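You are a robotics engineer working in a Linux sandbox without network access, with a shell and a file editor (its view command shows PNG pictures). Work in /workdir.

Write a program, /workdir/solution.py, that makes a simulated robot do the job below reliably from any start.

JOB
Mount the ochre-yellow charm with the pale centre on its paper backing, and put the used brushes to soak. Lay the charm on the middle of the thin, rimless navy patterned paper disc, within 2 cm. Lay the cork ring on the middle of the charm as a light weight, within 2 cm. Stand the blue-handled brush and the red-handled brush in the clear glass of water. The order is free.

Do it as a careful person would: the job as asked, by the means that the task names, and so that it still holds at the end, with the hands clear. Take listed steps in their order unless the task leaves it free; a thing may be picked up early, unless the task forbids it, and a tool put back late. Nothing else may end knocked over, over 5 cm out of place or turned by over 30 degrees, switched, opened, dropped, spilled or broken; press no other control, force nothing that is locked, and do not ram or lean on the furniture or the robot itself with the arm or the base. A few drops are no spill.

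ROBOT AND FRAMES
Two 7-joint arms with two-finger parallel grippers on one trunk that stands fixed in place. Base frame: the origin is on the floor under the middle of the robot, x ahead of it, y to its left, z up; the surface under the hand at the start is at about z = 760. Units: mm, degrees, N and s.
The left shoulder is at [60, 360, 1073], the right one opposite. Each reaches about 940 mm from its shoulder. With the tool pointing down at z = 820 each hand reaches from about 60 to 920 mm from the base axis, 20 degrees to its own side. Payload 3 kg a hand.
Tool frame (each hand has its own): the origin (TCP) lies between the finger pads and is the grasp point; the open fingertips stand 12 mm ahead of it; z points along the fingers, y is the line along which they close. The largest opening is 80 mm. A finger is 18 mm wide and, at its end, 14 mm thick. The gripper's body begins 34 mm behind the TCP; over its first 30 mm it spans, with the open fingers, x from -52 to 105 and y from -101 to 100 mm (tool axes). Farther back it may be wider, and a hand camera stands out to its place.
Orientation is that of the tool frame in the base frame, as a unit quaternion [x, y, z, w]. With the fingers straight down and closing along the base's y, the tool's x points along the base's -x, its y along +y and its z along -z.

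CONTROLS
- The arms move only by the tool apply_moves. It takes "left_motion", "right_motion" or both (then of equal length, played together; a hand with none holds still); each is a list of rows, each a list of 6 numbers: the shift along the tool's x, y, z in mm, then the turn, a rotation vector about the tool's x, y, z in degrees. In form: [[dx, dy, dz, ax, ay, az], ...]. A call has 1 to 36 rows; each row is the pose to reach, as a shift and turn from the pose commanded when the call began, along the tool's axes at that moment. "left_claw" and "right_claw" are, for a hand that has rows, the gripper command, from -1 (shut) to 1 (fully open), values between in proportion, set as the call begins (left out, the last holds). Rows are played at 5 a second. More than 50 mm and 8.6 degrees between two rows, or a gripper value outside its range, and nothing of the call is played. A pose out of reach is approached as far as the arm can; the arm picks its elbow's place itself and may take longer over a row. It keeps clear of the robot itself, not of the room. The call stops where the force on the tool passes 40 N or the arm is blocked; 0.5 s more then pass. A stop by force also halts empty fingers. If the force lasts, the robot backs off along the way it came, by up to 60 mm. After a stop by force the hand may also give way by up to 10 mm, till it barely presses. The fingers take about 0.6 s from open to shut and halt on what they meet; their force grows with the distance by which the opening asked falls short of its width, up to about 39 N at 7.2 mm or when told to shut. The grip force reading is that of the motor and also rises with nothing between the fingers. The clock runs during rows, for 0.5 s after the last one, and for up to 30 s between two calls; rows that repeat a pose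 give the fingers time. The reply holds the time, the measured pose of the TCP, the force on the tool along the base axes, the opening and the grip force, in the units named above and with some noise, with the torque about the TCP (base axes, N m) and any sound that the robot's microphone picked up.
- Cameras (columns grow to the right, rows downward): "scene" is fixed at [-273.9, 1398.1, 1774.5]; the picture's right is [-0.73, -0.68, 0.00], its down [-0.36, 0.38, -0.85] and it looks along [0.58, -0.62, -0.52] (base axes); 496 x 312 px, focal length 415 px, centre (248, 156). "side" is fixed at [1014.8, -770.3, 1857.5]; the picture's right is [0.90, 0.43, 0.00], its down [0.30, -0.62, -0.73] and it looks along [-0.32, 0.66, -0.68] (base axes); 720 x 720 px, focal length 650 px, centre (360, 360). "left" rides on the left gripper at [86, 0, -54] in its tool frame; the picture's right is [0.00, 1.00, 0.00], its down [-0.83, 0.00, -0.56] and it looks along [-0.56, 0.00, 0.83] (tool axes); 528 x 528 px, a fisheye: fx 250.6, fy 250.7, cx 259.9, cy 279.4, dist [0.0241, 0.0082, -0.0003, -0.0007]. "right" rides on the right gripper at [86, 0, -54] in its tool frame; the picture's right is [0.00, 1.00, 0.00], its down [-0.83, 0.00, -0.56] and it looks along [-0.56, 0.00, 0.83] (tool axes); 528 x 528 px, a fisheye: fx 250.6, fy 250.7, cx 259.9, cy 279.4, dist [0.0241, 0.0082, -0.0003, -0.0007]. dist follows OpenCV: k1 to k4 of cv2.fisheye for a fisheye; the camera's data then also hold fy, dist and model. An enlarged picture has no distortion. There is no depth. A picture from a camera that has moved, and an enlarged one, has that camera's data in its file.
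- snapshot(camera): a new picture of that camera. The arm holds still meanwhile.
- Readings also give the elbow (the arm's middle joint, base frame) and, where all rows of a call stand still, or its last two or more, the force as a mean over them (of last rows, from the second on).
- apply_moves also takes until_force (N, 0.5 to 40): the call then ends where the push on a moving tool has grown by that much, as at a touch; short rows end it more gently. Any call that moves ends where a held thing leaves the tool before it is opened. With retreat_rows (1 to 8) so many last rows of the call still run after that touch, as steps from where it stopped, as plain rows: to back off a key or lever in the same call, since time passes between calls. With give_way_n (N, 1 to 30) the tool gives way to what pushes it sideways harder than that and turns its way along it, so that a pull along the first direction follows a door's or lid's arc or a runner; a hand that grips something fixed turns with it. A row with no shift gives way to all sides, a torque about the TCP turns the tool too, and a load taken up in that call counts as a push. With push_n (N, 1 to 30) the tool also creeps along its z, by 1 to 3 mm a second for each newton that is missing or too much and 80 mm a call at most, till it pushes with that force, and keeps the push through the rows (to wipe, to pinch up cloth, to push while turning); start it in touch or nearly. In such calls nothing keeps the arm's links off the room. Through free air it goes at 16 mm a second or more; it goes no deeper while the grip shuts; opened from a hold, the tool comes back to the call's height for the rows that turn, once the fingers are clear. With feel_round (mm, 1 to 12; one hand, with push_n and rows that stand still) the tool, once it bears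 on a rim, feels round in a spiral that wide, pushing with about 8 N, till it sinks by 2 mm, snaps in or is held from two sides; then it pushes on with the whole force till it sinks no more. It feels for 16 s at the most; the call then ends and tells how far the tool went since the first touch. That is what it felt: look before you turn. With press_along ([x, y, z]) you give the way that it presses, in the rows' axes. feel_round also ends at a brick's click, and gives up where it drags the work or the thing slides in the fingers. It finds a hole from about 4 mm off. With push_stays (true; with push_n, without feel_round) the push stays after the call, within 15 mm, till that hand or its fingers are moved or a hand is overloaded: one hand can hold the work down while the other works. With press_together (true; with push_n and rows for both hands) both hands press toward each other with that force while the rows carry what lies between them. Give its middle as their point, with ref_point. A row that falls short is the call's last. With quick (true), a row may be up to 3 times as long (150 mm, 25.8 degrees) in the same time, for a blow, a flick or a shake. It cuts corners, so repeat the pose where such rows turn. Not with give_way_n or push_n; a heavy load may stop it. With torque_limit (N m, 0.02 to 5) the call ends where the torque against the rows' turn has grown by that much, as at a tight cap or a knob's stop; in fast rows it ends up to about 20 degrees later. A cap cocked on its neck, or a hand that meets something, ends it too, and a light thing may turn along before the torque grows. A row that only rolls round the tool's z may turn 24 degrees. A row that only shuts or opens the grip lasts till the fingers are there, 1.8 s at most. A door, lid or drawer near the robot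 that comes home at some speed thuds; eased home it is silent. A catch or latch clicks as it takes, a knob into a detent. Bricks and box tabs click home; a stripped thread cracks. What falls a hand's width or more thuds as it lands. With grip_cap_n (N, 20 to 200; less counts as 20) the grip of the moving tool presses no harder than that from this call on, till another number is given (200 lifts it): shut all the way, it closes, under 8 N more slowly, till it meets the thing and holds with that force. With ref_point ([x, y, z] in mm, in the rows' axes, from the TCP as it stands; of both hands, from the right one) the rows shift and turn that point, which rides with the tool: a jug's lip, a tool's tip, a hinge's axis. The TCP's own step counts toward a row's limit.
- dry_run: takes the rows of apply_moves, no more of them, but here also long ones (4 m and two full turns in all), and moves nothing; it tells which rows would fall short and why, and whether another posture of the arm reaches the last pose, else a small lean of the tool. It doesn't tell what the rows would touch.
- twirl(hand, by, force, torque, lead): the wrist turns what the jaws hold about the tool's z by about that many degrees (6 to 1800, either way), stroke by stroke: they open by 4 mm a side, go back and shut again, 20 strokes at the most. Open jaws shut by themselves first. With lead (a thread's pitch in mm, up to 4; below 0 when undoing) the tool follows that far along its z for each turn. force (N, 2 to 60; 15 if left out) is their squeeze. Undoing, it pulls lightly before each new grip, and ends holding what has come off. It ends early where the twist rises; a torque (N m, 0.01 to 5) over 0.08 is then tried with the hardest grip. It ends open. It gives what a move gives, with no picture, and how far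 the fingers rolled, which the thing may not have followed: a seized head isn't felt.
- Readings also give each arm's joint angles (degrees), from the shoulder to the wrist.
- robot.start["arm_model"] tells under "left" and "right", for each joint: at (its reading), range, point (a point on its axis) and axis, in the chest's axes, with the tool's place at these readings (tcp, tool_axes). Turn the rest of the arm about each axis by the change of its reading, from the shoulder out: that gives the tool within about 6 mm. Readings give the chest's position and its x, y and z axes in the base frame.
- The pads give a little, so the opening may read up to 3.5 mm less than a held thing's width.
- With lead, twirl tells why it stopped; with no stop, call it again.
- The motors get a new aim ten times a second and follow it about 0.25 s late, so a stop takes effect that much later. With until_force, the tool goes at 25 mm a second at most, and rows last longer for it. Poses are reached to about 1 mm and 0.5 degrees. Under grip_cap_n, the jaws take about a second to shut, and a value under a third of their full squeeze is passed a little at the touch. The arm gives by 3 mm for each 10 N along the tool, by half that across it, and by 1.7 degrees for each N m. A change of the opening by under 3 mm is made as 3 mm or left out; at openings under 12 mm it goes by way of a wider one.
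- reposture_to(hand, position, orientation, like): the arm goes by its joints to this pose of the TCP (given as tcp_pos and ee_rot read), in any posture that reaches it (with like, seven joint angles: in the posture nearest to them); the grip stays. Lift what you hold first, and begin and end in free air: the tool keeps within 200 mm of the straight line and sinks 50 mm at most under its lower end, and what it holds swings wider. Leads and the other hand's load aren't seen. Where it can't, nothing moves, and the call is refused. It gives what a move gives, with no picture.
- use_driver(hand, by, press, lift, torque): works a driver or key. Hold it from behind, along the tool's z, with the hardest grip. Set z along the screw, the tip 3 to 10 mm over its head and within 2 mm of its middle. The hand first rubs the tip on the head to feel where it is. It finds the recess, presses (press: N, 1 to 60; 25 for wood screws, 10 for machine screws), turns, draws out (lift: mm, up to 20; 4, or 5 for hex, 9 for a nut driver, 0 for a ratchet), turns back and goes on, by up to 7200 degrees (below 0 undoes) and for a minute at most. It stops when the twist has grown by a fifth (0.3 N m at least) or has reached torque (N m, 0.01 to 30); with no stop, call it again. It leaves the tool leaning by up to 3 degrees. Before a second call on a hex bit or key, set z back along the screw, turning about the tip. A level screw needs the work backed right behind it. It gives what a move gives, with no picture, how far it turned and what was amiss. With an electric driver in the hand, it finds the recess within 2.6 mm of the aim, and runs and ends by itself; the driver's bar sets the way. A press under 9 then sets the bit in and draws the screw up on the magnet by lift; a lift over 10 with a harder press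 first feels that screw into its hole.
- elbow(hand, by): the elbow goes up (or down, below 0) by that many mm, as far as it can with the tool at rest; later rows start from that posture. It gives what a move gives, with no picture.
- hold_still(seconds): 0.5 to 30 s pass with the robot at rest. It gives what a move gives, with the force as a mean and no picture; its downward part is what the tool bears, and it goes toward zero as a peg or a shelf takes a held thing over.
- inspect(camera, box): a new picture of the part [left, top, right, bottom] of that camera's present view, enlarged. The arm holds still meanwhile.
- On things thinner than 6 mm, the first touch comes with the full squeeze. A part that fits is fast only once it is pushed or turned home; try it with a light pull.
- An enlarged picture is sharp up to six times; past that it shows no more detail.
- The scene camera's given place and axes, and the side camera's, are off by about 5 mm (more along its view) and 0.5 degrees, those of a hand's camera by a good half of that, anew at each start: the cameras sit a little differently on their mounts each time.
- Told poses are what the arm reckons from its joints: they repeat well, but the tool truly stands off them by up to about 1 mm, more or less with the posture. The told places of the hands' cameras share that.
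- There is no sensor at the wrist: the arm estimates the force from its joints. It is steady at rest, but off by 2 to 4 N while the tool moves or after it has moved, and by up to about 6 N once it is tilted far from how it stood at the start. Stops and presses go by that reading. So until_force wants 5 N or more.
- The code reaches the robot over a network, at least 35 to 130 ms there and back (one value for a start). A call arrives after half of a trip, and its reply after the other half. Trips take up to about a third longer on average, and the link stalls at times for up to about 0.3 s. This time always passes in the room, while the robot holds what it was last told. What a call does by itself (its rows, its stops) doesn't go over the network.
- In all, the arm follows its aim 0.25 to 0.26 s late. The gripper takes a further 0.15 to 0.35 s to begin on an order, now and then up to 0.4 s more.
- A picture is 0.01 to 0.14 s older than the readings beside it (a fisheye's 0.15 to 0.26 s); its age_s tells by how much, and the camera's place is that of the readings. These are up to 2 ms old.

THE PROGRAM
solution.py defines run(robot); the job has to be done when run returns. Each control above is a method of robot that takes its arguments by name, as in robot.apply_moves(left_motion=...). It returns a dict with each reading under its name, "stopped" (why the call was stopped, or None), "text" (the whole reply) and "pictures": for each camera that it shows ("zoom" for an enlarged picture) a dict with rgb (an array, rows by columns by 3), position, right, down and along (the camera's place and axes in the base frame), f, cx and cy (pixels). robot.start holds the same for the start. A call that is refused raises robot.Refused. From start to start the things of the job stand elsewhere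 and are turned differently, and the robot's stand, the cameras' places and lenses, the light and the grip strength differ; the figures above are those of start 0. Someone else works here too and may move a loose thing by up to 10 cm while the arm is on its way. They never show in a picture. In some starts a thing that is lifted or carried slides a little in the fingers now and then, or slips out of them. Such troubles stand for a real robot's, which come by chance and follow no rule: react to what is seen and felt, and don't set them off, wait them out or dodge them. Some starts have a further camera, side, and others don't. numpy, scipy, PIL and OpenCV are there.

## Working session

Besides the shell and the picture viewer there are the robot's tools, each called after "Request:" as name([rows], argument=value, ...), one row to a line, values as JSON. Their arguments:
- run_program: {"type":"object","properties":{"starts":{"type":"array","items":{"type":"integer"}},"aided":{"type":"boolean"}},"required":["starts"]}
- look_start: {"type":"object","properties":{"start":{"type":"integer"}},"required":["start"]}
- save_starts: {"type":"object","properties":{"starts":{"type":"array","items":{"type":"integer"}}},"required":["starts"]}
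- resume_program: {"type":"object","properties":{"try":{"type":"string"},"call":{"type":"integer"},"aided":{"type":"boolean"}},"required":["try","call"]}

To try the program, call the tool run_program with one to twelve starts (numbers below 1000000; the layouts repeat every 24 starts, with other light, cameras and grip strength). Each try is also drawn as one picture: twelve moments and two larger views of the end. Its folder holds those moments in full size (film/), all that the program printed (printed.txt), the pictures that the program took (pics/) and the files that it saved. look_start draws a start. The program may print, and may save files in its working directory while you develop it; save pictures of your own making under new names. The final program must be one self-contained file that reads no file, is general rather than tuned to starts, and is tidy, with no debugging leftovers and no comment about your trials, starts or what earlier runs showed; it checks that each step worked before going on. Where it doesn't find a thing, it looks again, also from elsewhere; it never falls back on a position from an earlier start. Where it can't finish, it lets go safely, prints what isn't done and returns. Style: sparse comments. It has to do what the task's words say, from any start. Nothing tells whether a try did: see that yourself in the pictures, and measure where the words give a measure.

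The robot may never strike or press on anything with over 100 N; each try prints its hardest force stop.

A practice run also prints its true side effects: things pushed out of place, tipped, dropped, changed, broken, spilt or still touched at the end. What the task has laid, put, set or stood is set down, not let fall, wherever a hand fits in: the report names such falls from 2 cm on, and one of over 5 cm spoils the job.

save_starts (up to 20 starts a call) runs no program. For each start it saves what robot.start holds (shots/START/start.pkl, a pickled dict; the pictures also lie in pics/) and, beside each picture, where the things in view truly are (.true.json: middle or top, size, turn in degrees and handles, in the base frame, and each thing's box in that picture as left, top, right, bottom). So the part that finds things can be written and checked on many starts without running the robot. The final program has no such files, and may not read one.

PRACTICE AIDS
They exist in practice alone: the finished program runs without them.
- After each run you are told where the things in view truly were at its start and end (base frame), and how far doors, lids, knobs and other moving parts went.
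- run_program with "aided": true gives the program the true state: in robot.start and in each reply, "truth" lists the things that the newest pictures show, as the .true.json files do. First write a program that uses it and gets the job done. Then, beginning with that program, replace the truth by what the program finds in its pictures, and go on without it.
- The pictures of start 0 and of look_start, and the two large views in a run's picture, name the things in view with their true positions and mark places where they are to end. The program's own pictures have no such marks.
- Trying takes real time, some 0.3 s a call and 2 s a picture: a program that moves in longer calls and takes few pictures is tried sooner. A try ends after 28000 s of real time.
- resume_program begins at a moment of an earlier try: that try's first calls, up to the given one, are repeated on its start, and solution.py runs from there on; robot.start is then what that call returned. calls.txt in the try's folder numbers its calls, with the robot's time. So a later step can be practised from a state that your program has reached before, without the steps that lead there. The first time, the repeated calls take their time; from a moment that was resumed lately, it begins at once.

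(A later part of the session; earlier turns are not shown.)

Request:
run_program(starts=[36,37,38,39,40,41,42,43], aided=true)

```text
start 36: the program ran to its end; ended at 370 s after 178 calls; force stops 0; side effects: none; picture: runs/016_start36/film.png
truly, at the start (base frame, mm): ochre-inked charm middle [653.0, -56.0, 764.0], turned -2.0 degrees; navy backing disc middle [720.0, 23.0, 760.0], turned 102.0 degrees; cork ring middle [463.0, 206.0, 766.0], turned -39.0 degrees; flat glue brush middle [556.0, -199.0, 764.0], turned -63.0 degrees; water glass top [324.0, -225.0, 766.0], turned -121.0 degrees; charm stand middle [1003.0, 779.0, 849.0], turned 73.0 degrees; paint brush middle [341.0, 149.0, 764.0], turned 44.0 degrees; rinsing glass middle [324.0, -225.0, 803.0], turned -121.0 degrees; punch lever middle [673.0, 435.0, 870.0], turned to -18.0 degrees (shut -18.0, open 8.0); lid middle [725.0, -205.0, 830.0], turned -90.0 degrees; finished flower charm middle [693.0, 171.0, 764.0], turned -62.0 degrees; felt-faced presser middle [680.0, -285.0, 792.0], turned -90.0 degrees; punch ram middle [680.0, 435.0, 834.0], slid to -17.6 (shut -18.0, open 8.0); decoupage glue jar middle [725.0, -205.0, 796.0], turned -90.0 degrees; circle punch middle [660.0, 435.0, 810.0], turned -90.0 degrees; ink-stained scrap paper middle [653.0, 15.0, 760.0], its own corners [[580.0, 98.0, 760.0], [579.0, -68.0, 763.0], [725.0, -68.0, 760.0], [726.0, 97.0, 763.0]], 100% lying open
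truly, at the end (base frame, mm): ochre-inked charm middle [721.0, 32.0, 764.0], turned -2.0 degrees; navy backing disc middle [721.0, 23.0, 761.0], turned 102.0 degrees; cork ring middle [718.0, 26.0, 774.0], turned -39.0 degrees; flat glue brush middle [300.0, -231.0, 841.0], turned 15.0 degrees; water glass top [324.0, -225.0, 766.0], turned -121.0 degrees; charm stand middle [1003.0, 779.0, 849.0], turned 73.0 degrees; paint brush middle [298.0, -223.0, 843.0], turned 17.0 degrees; heat tool switch middle [630.0, -505.0, 814.0], slid to 0.0 (shut 0.0, open 10.0); punch lever middle [673.0, 435.0, 870.0], turned to -18.0 degrees (shut -18.0, open 8.0); purple patterned card middle [595.0, 545.0, 760.0], turned -87.0 degrees; craft heat tool middle [630.0, -481.0, 786.0], turned -90.0 degrees; plywood round middle [610.0, 640.0, 761.0], turned -50.0 degrees; punch ram middle [680.0, 435.0, 834.0], slid to -17.6 (shut -18.0, open 8.0); kraft price tag middle [552.0, 760.0, 760.0], turned -90.0 degrees; punch drawer middle [632.0, 435.0, 770.0], slid to 0.0 (shut 0.0, open 135.0); plywood round middle [670.0, 645.0, 761.0], turned -90.0 degrees
truly, parts that move: punch lever turns from -18 (shut) to 8 (open) degrees: -18 at the start, -18 to -18 on the way, -18 at the end; punch ram slides from -18 (shut) to 8 (open) mm: -17.6 at the start, -17.6 to -17.6 on the way, -17.6 at the end; heat tool switch slides from 0 (shut) to 10 (open) mm: 0 at the start, 0 to 0 on the way, 0 at the end; punch drawer slides from 0 (shut) to 135 (open) mm: 0 at the start, 0 to 0 on the way, 0 at the end; domes drawer slides from 0 (shut) to 88 (open) mm: 0 at the start, 0 to 0 on the way, 0 at the end; keys drawer slides from 0 (shut) to 88 (open) mm: 0 at the start, 0 to 0 on the way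, 0 at the end; buttons drawer slides from 0 (shut) to 88 (open) mm: 0 at the start, 0 to 0 on the way, 0 at the end; backs drawer slides from 0 (shut) to 88 (open) mm: 0 at the start, 0 to 0 on the way, 0 at the end
All done.

start 37: the program ran to its end; ended at 401 s after 190 calls; force stops 0; side effects: none; picture: runs/016_start37/film.png
truly, at the start (base frame, mm): ochre-inked charm middle [760.0, 95.0, 764.0], turned -134.0 degrees; navy backing disc middle [634.0, 221.0, 760.0], turned -108.0 degrees; cork ring middle [465.0, 253.0, 766.0], turned 100.0 degrees; flat glue brush middle [583.0, 50.0, 764.0], turned 109.0 degrees; water glass top [521.0, -298.0, 766.0], turned 161.0 degrees; charm stand middle [1010.0, 948.0, 849.0], turned -87.0 degrees; paint brush middle [356.0, 119.0, 764.0], turned -105.0 degrees; rinsing glass middle [521.0, -298.0, 803.0], turned 161.0 degrees; felt-faced presser middle [730.0, -135.0, 792.0], turned -90.0 degrees; lid middle [775.0, -55.0, 830.0], turned -90.0 degrees; heat tool switch middle [680.0, -355.0, 814.0], slid to 0.0 (shut 0.0, open 10.0); craft heat tool middle [680.0, -330.0, 786.0], turned -90.0 degrees; decoupage glue jar middle [775.0, -55.0, 796.0], turned -90.0 degrees; rose pendant middle [769.0, -219.0, 761.0], turned -82.0 degrees; bluebell pendant middle [782.0, -274.0, 761.0], turned -82.0 degrees; ink-stained scrap paper middle [703.0, 165.0, 760.0], its own corners [[630.0, 248.0, 760.0], [629.0, 82.0, 763.0], [775.0, 82.0, 760.0], [776.0, 248.0, 763.0]], 100% lying open
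truly, at the end (base frame, mm): ochre-inked charm middle [641.0, 215.0, 764.0], turned -134.0 degrees; navy backing disc middle [634.0, 221.0, 760.0], turned -108.0 degrees; cork ring middle [634.0, 221.0, 775.0], turned 100.0 degrees; flat glue brush middle [503.0, -280.0, 841.0], turned -48.0 degrees; water glass top [521.0, -298.0, 766.0], turned 161.0 degrees; charm stand middle [1010.0, 948.0, 849.0], turned -87.0 degrees; paint brush middle [510.0, -274.0, 843.0], turned -46.0 degrees; punch lever middle [723.0, 585.0, 870.0], turned to -18.0 degrees (shut -18.0, open 8.0); rinsing glass middle [521.0, -298.0, 803.0], turned 161.0 degrees; punch ram middle [730.0, 585.0, 834.0], slid to -17.6 (shut -18.0, open 8.0); punch drawer middle [682.0, 585.0, 770.0], slid to 0.0 (shut 0.0, open 135.0); purple patterned card middle [645.0, 695.0, 760.0], turned -87.0 degrees; heat tool switch middle [680.0, -355.0, 814.0], slid to 0.0 (shut 0.0, open 10.0); circle punch middle [710.0, 585.0, 810.0], turned -90.0 degrees
truly, parts that move: heat tool switch slides from 0 (shut) to 10 (open) mm: 0 at the start, 0 to 0 on the way, 0 at the end; punch lever turns from -18 (shut) to 8 (open) degrees: -18 at the start, -18 to -18 on the way, -18 at the end; punch drawer slides from 0 (shut) to 135 (open) mm: 0 at the start, 0 to 0 on the way, 0 at the end; punch ram slides from -18 (shut) to 8 (open) mm: -17.6 at the start, -17.6 to -17.6 on the way, -17.6 at the end; buttons drawer slides from 0 (shut) to 88 (open) mm: 0 at the start, 0 to 0 on the way, 0 at the end; spare drawer slides from 0 (shut) to 88 (open) mm: 0 at the start, 0 to 0 on the way, 0 at the end; curing lamp button slides from 0 (shut) to 3 (open) mm: -0 at the start, -0 to -0 on the way, -0 at the end
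All done.

start 38: the program ran to its end; ended at 522 s after 228 calls; force stops 0; side effects: none; picture: runs/016_start38/film.png
truly, at the start (base frame, mm): ochre-inked charm middle [647.0, 60.0, 764.0], turned 172.0 degrees; navy backing disc middle [767.0, 55.0, 761.0], turned -49.0 degrees; cork ring middle [402.0, 229.0, 766.0], turned 132.0 degrees; flat glue brush middle [737.0, -53.0, 764.0], turned 172.0 degrees; water glass top [447.0, -189.0, 766.0], turned -136.0 degrees; charm stand middle [1080.0, 882.0, 849.0], turned -75.0 degrees; paint brush middle [475.0, 138.0, 764.0], turned 168.0 degrees; rinsing glass middle [447.0, -189.0, 803.0], turned -136.0 degrees; punch lever middle [723.0, 485.0, 870.0], turned to -18.0 degrees (shut -18.0, open 8.0); punch ram middle [730.0, 485.0, 834.0], slid to -17.6 (shut -18.0, open 8.0); felt-faced presser middle [730.0, -235.0, 792.0], turned -90.0 degrees; punch drawer middle [682.0, 485.0, 770.0], slid to 0.0 (shut 0.0, open 135.0); finished flower charm middle [743.0, 221.0, 764.0], turned -62.0 degrees; lid middle [775.0, -155.0, 830.0], turned -90.0 degrees; circle punch middle [710.0, 485.0, 810.0], turned -90.0 degrees; decoupage glue jar middle [775.0, -155.0, 796.0], turned -90.0 degrees
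truly, at the end (base frame, mm): ochre-inked charm middle [767.0, 46.0, 764.0], turned 172.0 degrees; navy backing disc middle [767.0, 56.0, 760.0], turned -49.0 degrees; cork ring middle [768.0, 54.0, 775.0], turned 51.0 degrees; flat glue brush middle [422.0, -186.0, 841.0], turned -2.0 degrees; water glass top [447.0, -189.0, 766.0], turned -136.0 degrees; charm stand middle [1080.0, 882.0, 849.0], turned -75.0 degrees; paint brush middle [422.0, -197.0, 843.0], turned -2.0 degrees; punch lever middle [723.0, 485.0, 870.0], turned to -18.0 degrees (shut -18.0, open 8.0); heat tool switch middle [680.0, -455.0, 814.0], slid to 0.0 (shut 0.0, open 10.0); purple patterned card middle [645.0, 595.0, 760.0], turned -87.0 degrees; punch ram middle [730.0, 485.0, 834.0], slid to -17.6 (shut -18.0, open 8.0); craft heat tool middle [680.0, -430.0, 786.0], turned -90.0 degrees; plywood round middle [660.0, 690.0, 761.0], turned -50.0 degrees
truly, parts that move: punch lever turns from -18 (shut) to 8 (open) degrees: -18 at the start, -18 to -18 on the way, -18 at the end; punch ram slides from -18 (shut) to 8 (open) mm: -17.6 at the start, -17.6 to -17.6 on the way, -17.6 at the end; punch drawer slides from 0 (shut) to 135 (open) mm: 0 at the start, 0 to 0 on the way, 0 at the end; heat tool switch slides from 0 (shut) to 10 (open) mm: 0 at the start, 0 to 0 on the way, 0 at the end; domes drawer slides from 0 (shut) to 88 (open) mm: 0 at the start, 0 to 0 on the way, 0 at the end; keys drawer slides from 0 (shut) to 88 (open) mm: 0 at the start, 0 to 0 on the way, 0 at the end; buttons drawer slides from 0 (shut) to 88 (open) mm: 0 at the start, 0 to 0 on the way, 0 at the end; curing lamp button slides from 0 (shut) to 3 (open) mm: -0 at the start, -0 to -0 on the way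, -0 at the end
All done.

start 39: the program ran to its end; ended at 453 s after 216 calls; force stops 0; side effects: none; picture: runs/016_start39/film.png
truly, at the start (base frame, mm): ochre-inked charm middle [796.0, -11.0, 764.0], turned -109.0 degrees; navy backing disc middle [708.0, -67.0, 761.0], turned 87.0 degrees; cork ring middle [496.0, 163.0, 766.0], turned -98.0 degrees; flat glue brush middle [761.0, -120.0, 764.0], turned 176.0 degrees; water glass top [590.0, -148.0, 766.0], turned -67.0 degrees; charm stand middle [1070.0, 842.0, 849.0], turned -172.0 degrees; paint brush middle [606.0, 108.0, 764.0], turned -96.0 degrees; rinsing glass middle [590.0, -148.0, 803.0], turned -67.0 degrees; punch lever middle [773.0, 435.0, 870.0], turned to -18.0 degrees (shut -18.0, open 8.0); punch ram middle [780.0, 435.0, 834.0], slid to -17.6 (shut -18.0, open 8.0); punch drawer middle [732.0, 435.0, 770.0], slid to 0.0 (shut 0.0, open 135.0); finished flower charm middle [793.0, 171.0, 764.0], turned -62.0 degrees; felt-faced presser middle [780.0, -285.0, 792.0], turned -90.0 degrees; lid middle [825.0, -205.0, 830.0], turned -90.0 degrees; circle punch middle [760.0, 435.0, 810.0], turned -90.0 degrees; decoupage glue jar middle [825.0, -205.0, 796.0], turned -90.0 degrees
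truly, at the end (base frame, mm): ochre-inked charm middle [708.0, -75.0, 765.0], turned -179.0 degrees; navy backing disc middle [708.0, -67.0, 761.0], turned 87.0 degrees; cork ring middle [707.0, -65.0, 775.0], turned -98.0 degrees; flat glue brush middle [583.0, -171.0, 841.0], turned 73.0 degrees; water glass top [590.0, -148.0, 766.0], turned -67.0 degrees; charm stand middle [1070.0, 842.0, 849.0], turned -172.0 degrees; paint brush middle [590.0, -174.0, 843.0], turned 70.0 degrees; heat tool switch middle [730.0, -505.0, 814.0], slid to 0.0 (shut 0.0, open 10.0); purple patterned card middle [695.0, 545.0, 760.0], turned -87.0 degrees; craft heat tool middle [730.0, -480.0, 786.0], turned -90.0 degrees; punch lever middle [773.0, 435.0, 870.0], turned to -18.0 degrees (shut -18.0, open 8.0)
truly, parts that move: punch lever turns from -18 (shut) to 8 (open) degrees: -18 at the start, -18 to -18 on the way, -18 at the end; punch ram slides from -18 (shut) to 8 (open) mm: -17.6 at the start, -17.6 to -17.6 on the way, -17.6 at the end; punch drawer slides from 0 (shut) to 135 (open) mm: 0 at the start, 0 to 0 on the way, 0 at the end; heat tool switch slides from 0 (shut) to 10 (open) mm: 0 at the start, 0 to 0 on the way, 0 at the end; keys drawer slides from 0 (shut) to 88 (open) mm: 0 at the start, 0 to 0 on the way, 0 at the end; buttons drawer slides from 0 (shut) to 88 (open) mm: 0 at the start, 0 to 0 on the way, 0 at the end
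All done.

start 40: the program ran to its end; ended at 441 s after 202 calls; force stops 0; side effects: none; picture: runs/016_start40/film.png
truly, at the start (base frame, mm): ochre-inked charm middle [774.0, 106.0, 764.0], turned 138.0 degrees; navy backing disc middle [648.0, 36.0, 761.0], turned -83.0 degrees; cork ring middle [385.0, 146.0, 766.0], turned -18.0 degrees; flat glue brush middle [622.0, -106.0, 764.0], turned -67.0 degrees; water glass top [425.0, -371.0, 766.0], turned -53.0 degrees; charm stand middle [978.0, 858.0, 849.0], turned -175.0 degrees; paint brush middle [454.0, -81.0, 764.0], turned -13.0 degrees; finished flower charm middle [743.0, 221.0, 764.0], turned -62.0 degrees; ink-stained scrap paper middle [703.0, 65.0, 760.0], its own corners [[630.0, 148.0, 760.0], [629.0, -18.0, 763.0], [775.0, -18.0, 760.0], [776.0, 147.0, 763.0]], 100% lying open; rinsing glass middle [425.0, -371.0, 803.0], turned -53.0 degrees; punch lever middle [723.0, 485.0, 870.0], turned to -18.0 degrees (shut -18.0, open 8.0); heat tool switch middle [680.0, -455.0, 814.0], slid to 0.0 (shut 0.0, open 10.0); punch ram middle [730.0, 485.0, 834.0], slid to -17.6 (shut -18.0, open 8.0); sepia-inked charm middle [909.0, 152.0, 768.0], turned -99.0 degrees; red backing disc middle [888.0, 90.0, 764.0], turned -70.0 degrees; violet-inked charm middle [911.0, 210.0, 768.0], turned -78.0 degrees
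truly, at the end (base frame, mm): ochre-inked charm middle [643.0, 29.0, 765.0], turned 138.0 degrees; navy backing disc middle [648.0, 35.0, 761.0], turned -83.0 degrees; cork ring middle [648.0, 36.0, 775.0], turned -16.0 degrees; flat glue brush middle [402.0, -362.0, 841.0], turned -16.0 degrees; water glass top [425.0, -371.0, 766.0], turned -53.0 degrees; charm stand middle [978.0, 858.0, 849.0], turned -175.0 degrees; paint brush middle [399.0, -371.0, 843.0], turned -19.0 degrees; rinsing glass middle [425.0, -371.0, 803.0], turned -53.0 degrees; punch lever middle [723.0, 485.0, 870.0], turned to -18.0 degrees (shut -18.0, open 8.0); heat tool switch middle [680.0, -455.0, 814.0], slid to 0.0 (shut 0.0, open 10.0); purple patterned card middle [645.0, 595.0, 760.0], turned -87.0 degrees; punch ram middle [730.0, 485.0, 834.0], slid to -17.6 (shut -18.0, open 8.0); craft heat tool middle [680.0, -431.0, 786.0], turned -90.0 degrees; punch drawer middle [682.0, 485.0, 770.0], slid to 0.0 (shut 0.0, open 135.0); plywood round middle [660.0, 690.0, 761.0], turned -50.0 degrees
truly, parts that move: punch lever turns from -18 (shut) to 8 (open) degrees: -18 at the start, -18 to -18 on the way, -18 at the end; heat tool switch slides from 0 (shut) to 10 (open) mm: 0 at the start, 0 to 0 on the way, 0 at the end; punch ram slides from -18 (shut) to 8 (open) mm: -17.6 at the start, -17.6 to -17.6 on the way, -17.6 at the end; punch drawer slides from 0 (shut) to 135 (open) mm: 0 at the start, 0 to 0 on the way, 0 at the end; keys drawer slides from 0 (shut) to 88 (open) mm: 0 at the start, 0 to 0 on the way, 0 at the end; buttons drawer slides from 0 (shut) to 88 (open) mm: 0 at the start, 0 to 0 on the way, 0 at the end; curing lamp button slides from 0 (shut) to 3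 (open) mm: -0 at the start, -0 to -0 on the way, -0 at the end
All done.

start 41: the program ran to its end; ended at 418 s after 192 calls; force stops 0; side effects: none; picture: runs/016_start41/film.png
truly, at the start (base frame, mm): ochre-inked charm middle [684.0, 215.0, 764.0], turned -71.0 degrees; navy backing disc middle [738.0, 164.0, 761.0], turned -99.0 degrees; cork ring middle [511.0, 282.0, 766.0], turned 103.0 degrees; flat glue brush middle [605.0, -31.0, 764.0], turned 98.0 degrees; water glass top [521.0, -343.0, 766.0], turned 14.0 degrees; charm stand middle [1088.0, 954.0, 849.0], turned 89.0 degrees; paint brush middle [464.0, 142.0, 764.0], turned 118.0 degrees; felt-faced presser middle [730.0, -135.0, 792.0], turned -90.0 degrees; lid middle [775.0, -55.0, 830.0], turned -90.0 degrees; rinsing glass middle [521.0, -343.0, 803.0], turned 14.0 degrees; heat tool switch middle [680.0, -355.0, 814.0], slid to 0.0 (shut 0.0, open 10.0); decoupage glue jar middle [775.0, -55.0, 796.0], turned -90.0 degrees; craft heat tool middle [680.0, -330.0, 786.0], turned -90.0 degrees; finished flower charm middle [743.0, 321.0, 764.0], turned -62.0 degrees; rose pendant middle [769.0, -219.0, 761.0], turned -82.0 degrees; punch lever middle [723.0, 585.0, 870.0], turned to -18.0 degrees (shut -18.0, open 8.0)
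truly, at the end (base frame, mm): ochre-inked charm middle [748.0, 169.0, 764.0], turned -70.0 degrees; navy backing disc middle [738.0, 165.0, 761.0], turned -99.0 degrees; cork ring middle [742.0, 167.0, 775.0], turned 105.0 degrees; flat glue brush middle [510.0, -321.0, 841.0], turned -58.0 degrees; water glass top [521.0, -343.0, 766.0], turned 14.0 degrees; charm stand middle [1088.0, 954.0, 849.0], turned 89.0 degrees; paint brush middle [502.0, -326.0, 843.0], turned -61.0 degrees; rinsing glass middle [521.0, -343.0, 803.0], turned 14.0 degrees; punch lever middle [723.0, 585.0, 870.0], turned to -18.0 degrees (shut -18.0, open 8.0); punch ram middle [730.0, 585.0, 834.0], slid to -17.6 (shut -18.0, open 8.0); punch drawer middle [682.0, 585.0, 770.0], slid to 0.0 (shut 0.0, open 135.0); purple patterned card middle [645.0, 695.0, 760.0], turned -87.0 degrees; heat tool switch middle [680.0, -355.0, 814.0], slid to 0.0 (shut 0.0, open 10.0); circle punch middle [710.0, 585.0, 810.0], turned -90.0 degrees
truly, parts that move: heat tool switch slides from 0 (shut) to 10 (open) mm: 0 at the start, 0 to 0 on the way, 0 at the end; punch lever turns from -18 (shut) to 8 (open) degrees: -18 at the start, -18 to -18 on the way, -18 at the end; punch ram slides from -18 (shut) to 8 (open) mm: -17.6 at the start, -17.6 to -17.6 on the way, -17.6 at the end; punch drawer slides from 0 (shut) to 135 (open) mm: 0 at the start, 0 to 0 on the way, 0 at the end; buttons drawer slides from 0 (shut) to 88 (open) mm: 0 at the start, 0 to 0 on the way, 0 at the end; spare drawer slides from 0 (shut) to 88 (open) mm: 0 at the start, 0 to 0 on the way, 0 at the end; curing lamp button slides from 0 (shut) to 3 (open) mm: -0 at the start, -0 to -0 on the way, -0 at the end
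All done.

start 42: the program ran to its end; ended at 780 s after 362 calls; force stops 0; side effects: none; picture: runs/016_start42/film.png
truly, at the start (base frame, mm): ochre-inked charm middle [589.0, 166.0, 764.0], turned -103.0 degrees; navy backing disc middle [580.0, 57.0, 761.0], turned -21.0 degrees; cork ring middle [452.0, 164.0, 766.0], turned -179.0 degrees; flat glue brush middle [648.0, -65.0, 764.0], turned -94.0 degrees; water glass top [325.0, -98.0, 766.0], turned -109.0 degrees; charm stand middle [947.0, 892.0, 849.0], turned 91.0 degrees; paint brush middle [502.0, -164.0, 764.0], turned 108.0 degrees; felt-faced presser middle [680.0, -185.0, 792.0], turned -90.0 degrees; heat tool switch middle [630.0, -405.0, 814.0], slid to 0.0 (shut 0.0, open 10.0); lid middle [725.0, -105.0, 830.0], turned -90.0 degrees; craft heat tool middle [630.0, -381.0, 786.0], turned -90.0 degrees; rose pendant middle [719.0, -270.0, 761.0], turned -82.0 degrees; decoupage glue jar middle [725.0, -105.0, 796.0], turned -90.0 degrees; bluebell pendant middle [732.0, -325.0, 761.0], turned -82.0 degrees; ink-stained scrap paper middle [653.0, 115.0, 760.0], its own corners [[580.0, 198.0, 760.0], [579.0, 32.0, 763.0], [725.0, 32.0, 760.0], [726.0, 197.0, 763.0]], 100% lying open; finished flower charm middle [693.0, 271.0, 764.0], turned -62.0 degrees
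truly, at the end (base frame, mm): ochre-inked charm middle [590.0, 56.0, 764.0], turned -104.0 degrees; navy backing disc middle [580.0, 57.0, 760.0], turned -21.0 degrees; cork ring middle [582.0, 61.0, 775.0], turned -168.0 degrees; flat glue brush middle [303.0, -109.0, 841.0], turned 30.0 degrees; water glass top [325.0, -98.0, 766.0], turned -109.0 degrees; charm stand middle [947.0, 892.0, 849.0], turned 91.0 degrees; paint brush middle [298.0, -101.0, 845.0], turned 31.0 degrees; punch lever middle [673.0, 535.0, 870.0], turned to -18.0 degrees (shut -18.0, open 8.0); punch ram middle [680.0, 535.0, 834.0], slid to -17.6 (shut -18.0, open 8.0); purple patterned card middle [595.0, 645.0, 760.0], turned -87.0 degrees; heat tool switch middle [630.0, -405.0, 814.0], slid to 0.0 (shut 0.0, open 10.0); punch drawer middle [632.0, 535.0, 770.0], slid to 0.0 (shut 0.0, open 135.0); craft heat tool middle [630.0, -381.0, 786.0], turned -90.0 degrees; circle punch middle [660.0, 535.0, 810.0], turned -90.0 degrees; plywood round middle [610.0, 740.0, 761.0], turned -50.0 degrees; brown patterned card middle [695.0, 645.0, 760.0], turned -94.0 degrees
truly, parts that move: heat tool switch slides from 0 (shut) to 10 (open) mm: 0 at the start, 0 to 0 on the way, 0 at the end; punch lever turns from -18 (shut) to 8 (open) degrees: -18 at the start, -18 to -18 on the way, -18 at the end; punch ram slides from -18 (shut) to 8 (open) mm: -17.6 at the start, -17.6 to -17.6 on the way, -17.6 at the end; punch drawer slides from 0 (shut) to 135 (open) mm: 0 at the start, 0 to 0 on the way, 0 at the end; rounds drawer slides from 0 (shut) to 88 (open) mm: 0 at the start, 0 to 0 on the way, 0 at the end; domes drawer slides from 0 (shut) to 88 (open) mm: 0 at the start, 0 to 0 on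 the way, 0 at the end; buttons drawer slides from 0 (shut) to 88 (open) mm: 0 at the start, 0 to 0 on the way, 0 at the end; keys drawer slides from 0 (shut) to 88 (open) mm: 0 at the start, 0 to 0 on the way, 0 at the end
soak: the red brush could not be lined up with the glass
soak: the red brush could not be lined up with the glass
All done.

start 43: the program ran to its end; ended at 465 s after 220 calls; force stops 0; side effects: none; picture: runs/016_start43/film.png
truly, at the start (base frame, mm): ochre-inked charm middle [582.0, 64.0, 764.0], turned -74.0 degrees; navy backing disc middle [693.0, -43.0, 761.0], turned -37.0 degrees; cork ring middle [366.0, 323.0, 766.0], turned -174.0 degrees; flat glue brush middle [550.0, -326.0, 764.0], turned 94.0 degrees; water glass top [410.0, -201.0, 766.0], turned 36.0 degrees; charm stand middle [1004.0, 808.0, 849.0], turned -39.0 degrees; paint brush middle [420.0, -45.0, 764.0], turned -38.0 degrees; lid middle [725.0, -205.0, 830.0], turned -90.0 degrees; felt-faced presser middle [680.0, -285.0, 792.0], turned -90.0 degrees; decoupage glue jar middle [725.0, -205.0, 796.0], turned -90.0 degrees; rinsing glass middle [410.0, -201.0, 803.0], turned 36.0 degrees; rose pendant middle [719.0, -370.0, 761.0], turned -82.0 degrees; heat tool switch middle [630.0, -505.0, 814.0], slid to 0.0 (shut 0.0, open 10.0); punch lever middle [673.0, 435.0, 870.0], turned to -18.0 degrees (shut -18.0, open 8.0); craft heat tool middle [630.0, -481.0, 786.0], turned -90.0 degrees; bluebell pendant middle [732.0, -425.0, 761.0], turned -82.0 degrees
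truly, at the end (base frame, mm): ochre-inked charm middle [701.0, -39.0, 764.0], turned -65.0 degrees; navy backing disc middle [692.0, -43.0, 761.0], turned -37.0 degrees; cork ring middle [694.0, -40.0, 775.0], turned -174.0 degrees; flat glue brush middle [385.0, -203.0, 841.0], turned 0.0 degrees; water glass top [410.0, -201.0, 766.0], turned 36.0 degrees; charm stand middle [1004.0, 808.0, 849.0], turned -39.0 degrees; paint brush middle [385.0, -195.0, 842.0], turned 5.0 degrees; heat tool switch middle [630.0, -505.0, 814.0], slid to 0.0 (shut 0.0, open 10.0); punch lever middle [673.0, 435.0, 870.0], turned to -18.0 degrees (shut -18.0, open 8.0); purple patterned card middle [595.0, 545.0, 760.0], turned -87.0 degrees; craft heat tool middle [630.0, -481.0, 786.0], turned -90.0 degrees; plywood round middle [610.0, 640.0, 761.0], turned -50.0 degrees; punch ram middle [680.0, 435.0, 834.0], slid to -17.6 (shut -18.0, open 8.0); kraft price tag middle [552.0, 760.0, 760.0], turned -90.0 degrees; punch drawer middle [632.0, 435.0, 770.0], slid to 0.0 (shut 0.0, open 135.0); plywood round middle [670.0, 645.0, 761.0], turned -90.0 degrees
truly, parts that move: heat tool switch slides from 0 (shut) to 10 (open) mm: 0 at the start, 0 to 0 on the way, 0 at the end; punch lever turns from -18 (shut) to 8 (open) degrees: -18 at the start, -18 to -18 on the way, -18 at the end; punch ram slides from -18 (shut) to 8 (open) mm: -17.6 at the start, -17.6 to -17.6 on the way, -17.6 at the end; punch drawer slides from 0 (shut) to 135 (open) mm: 0 at the start, 0 to 0 on the way, 0 at the end; domes drawer slides from 0 (shut) to 88 (open) mm: 0 at the start, 0 to 0 on the way, 0 at the end; keys drawer slides from 0 (shut) to 88 (open) mm: 0 at the start, 0 to 0 on the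 way, 0 at the end; rounds drawer slides from 0 (shut) to 88 (open) mm: 0 at the start, 0 to 0 on the way, 0 at the end; buttons drawer slides from 0 (shut) to 88 (open) mm: 0 at the start, 0 to 0 on the way, 0 at the end
All done.
```

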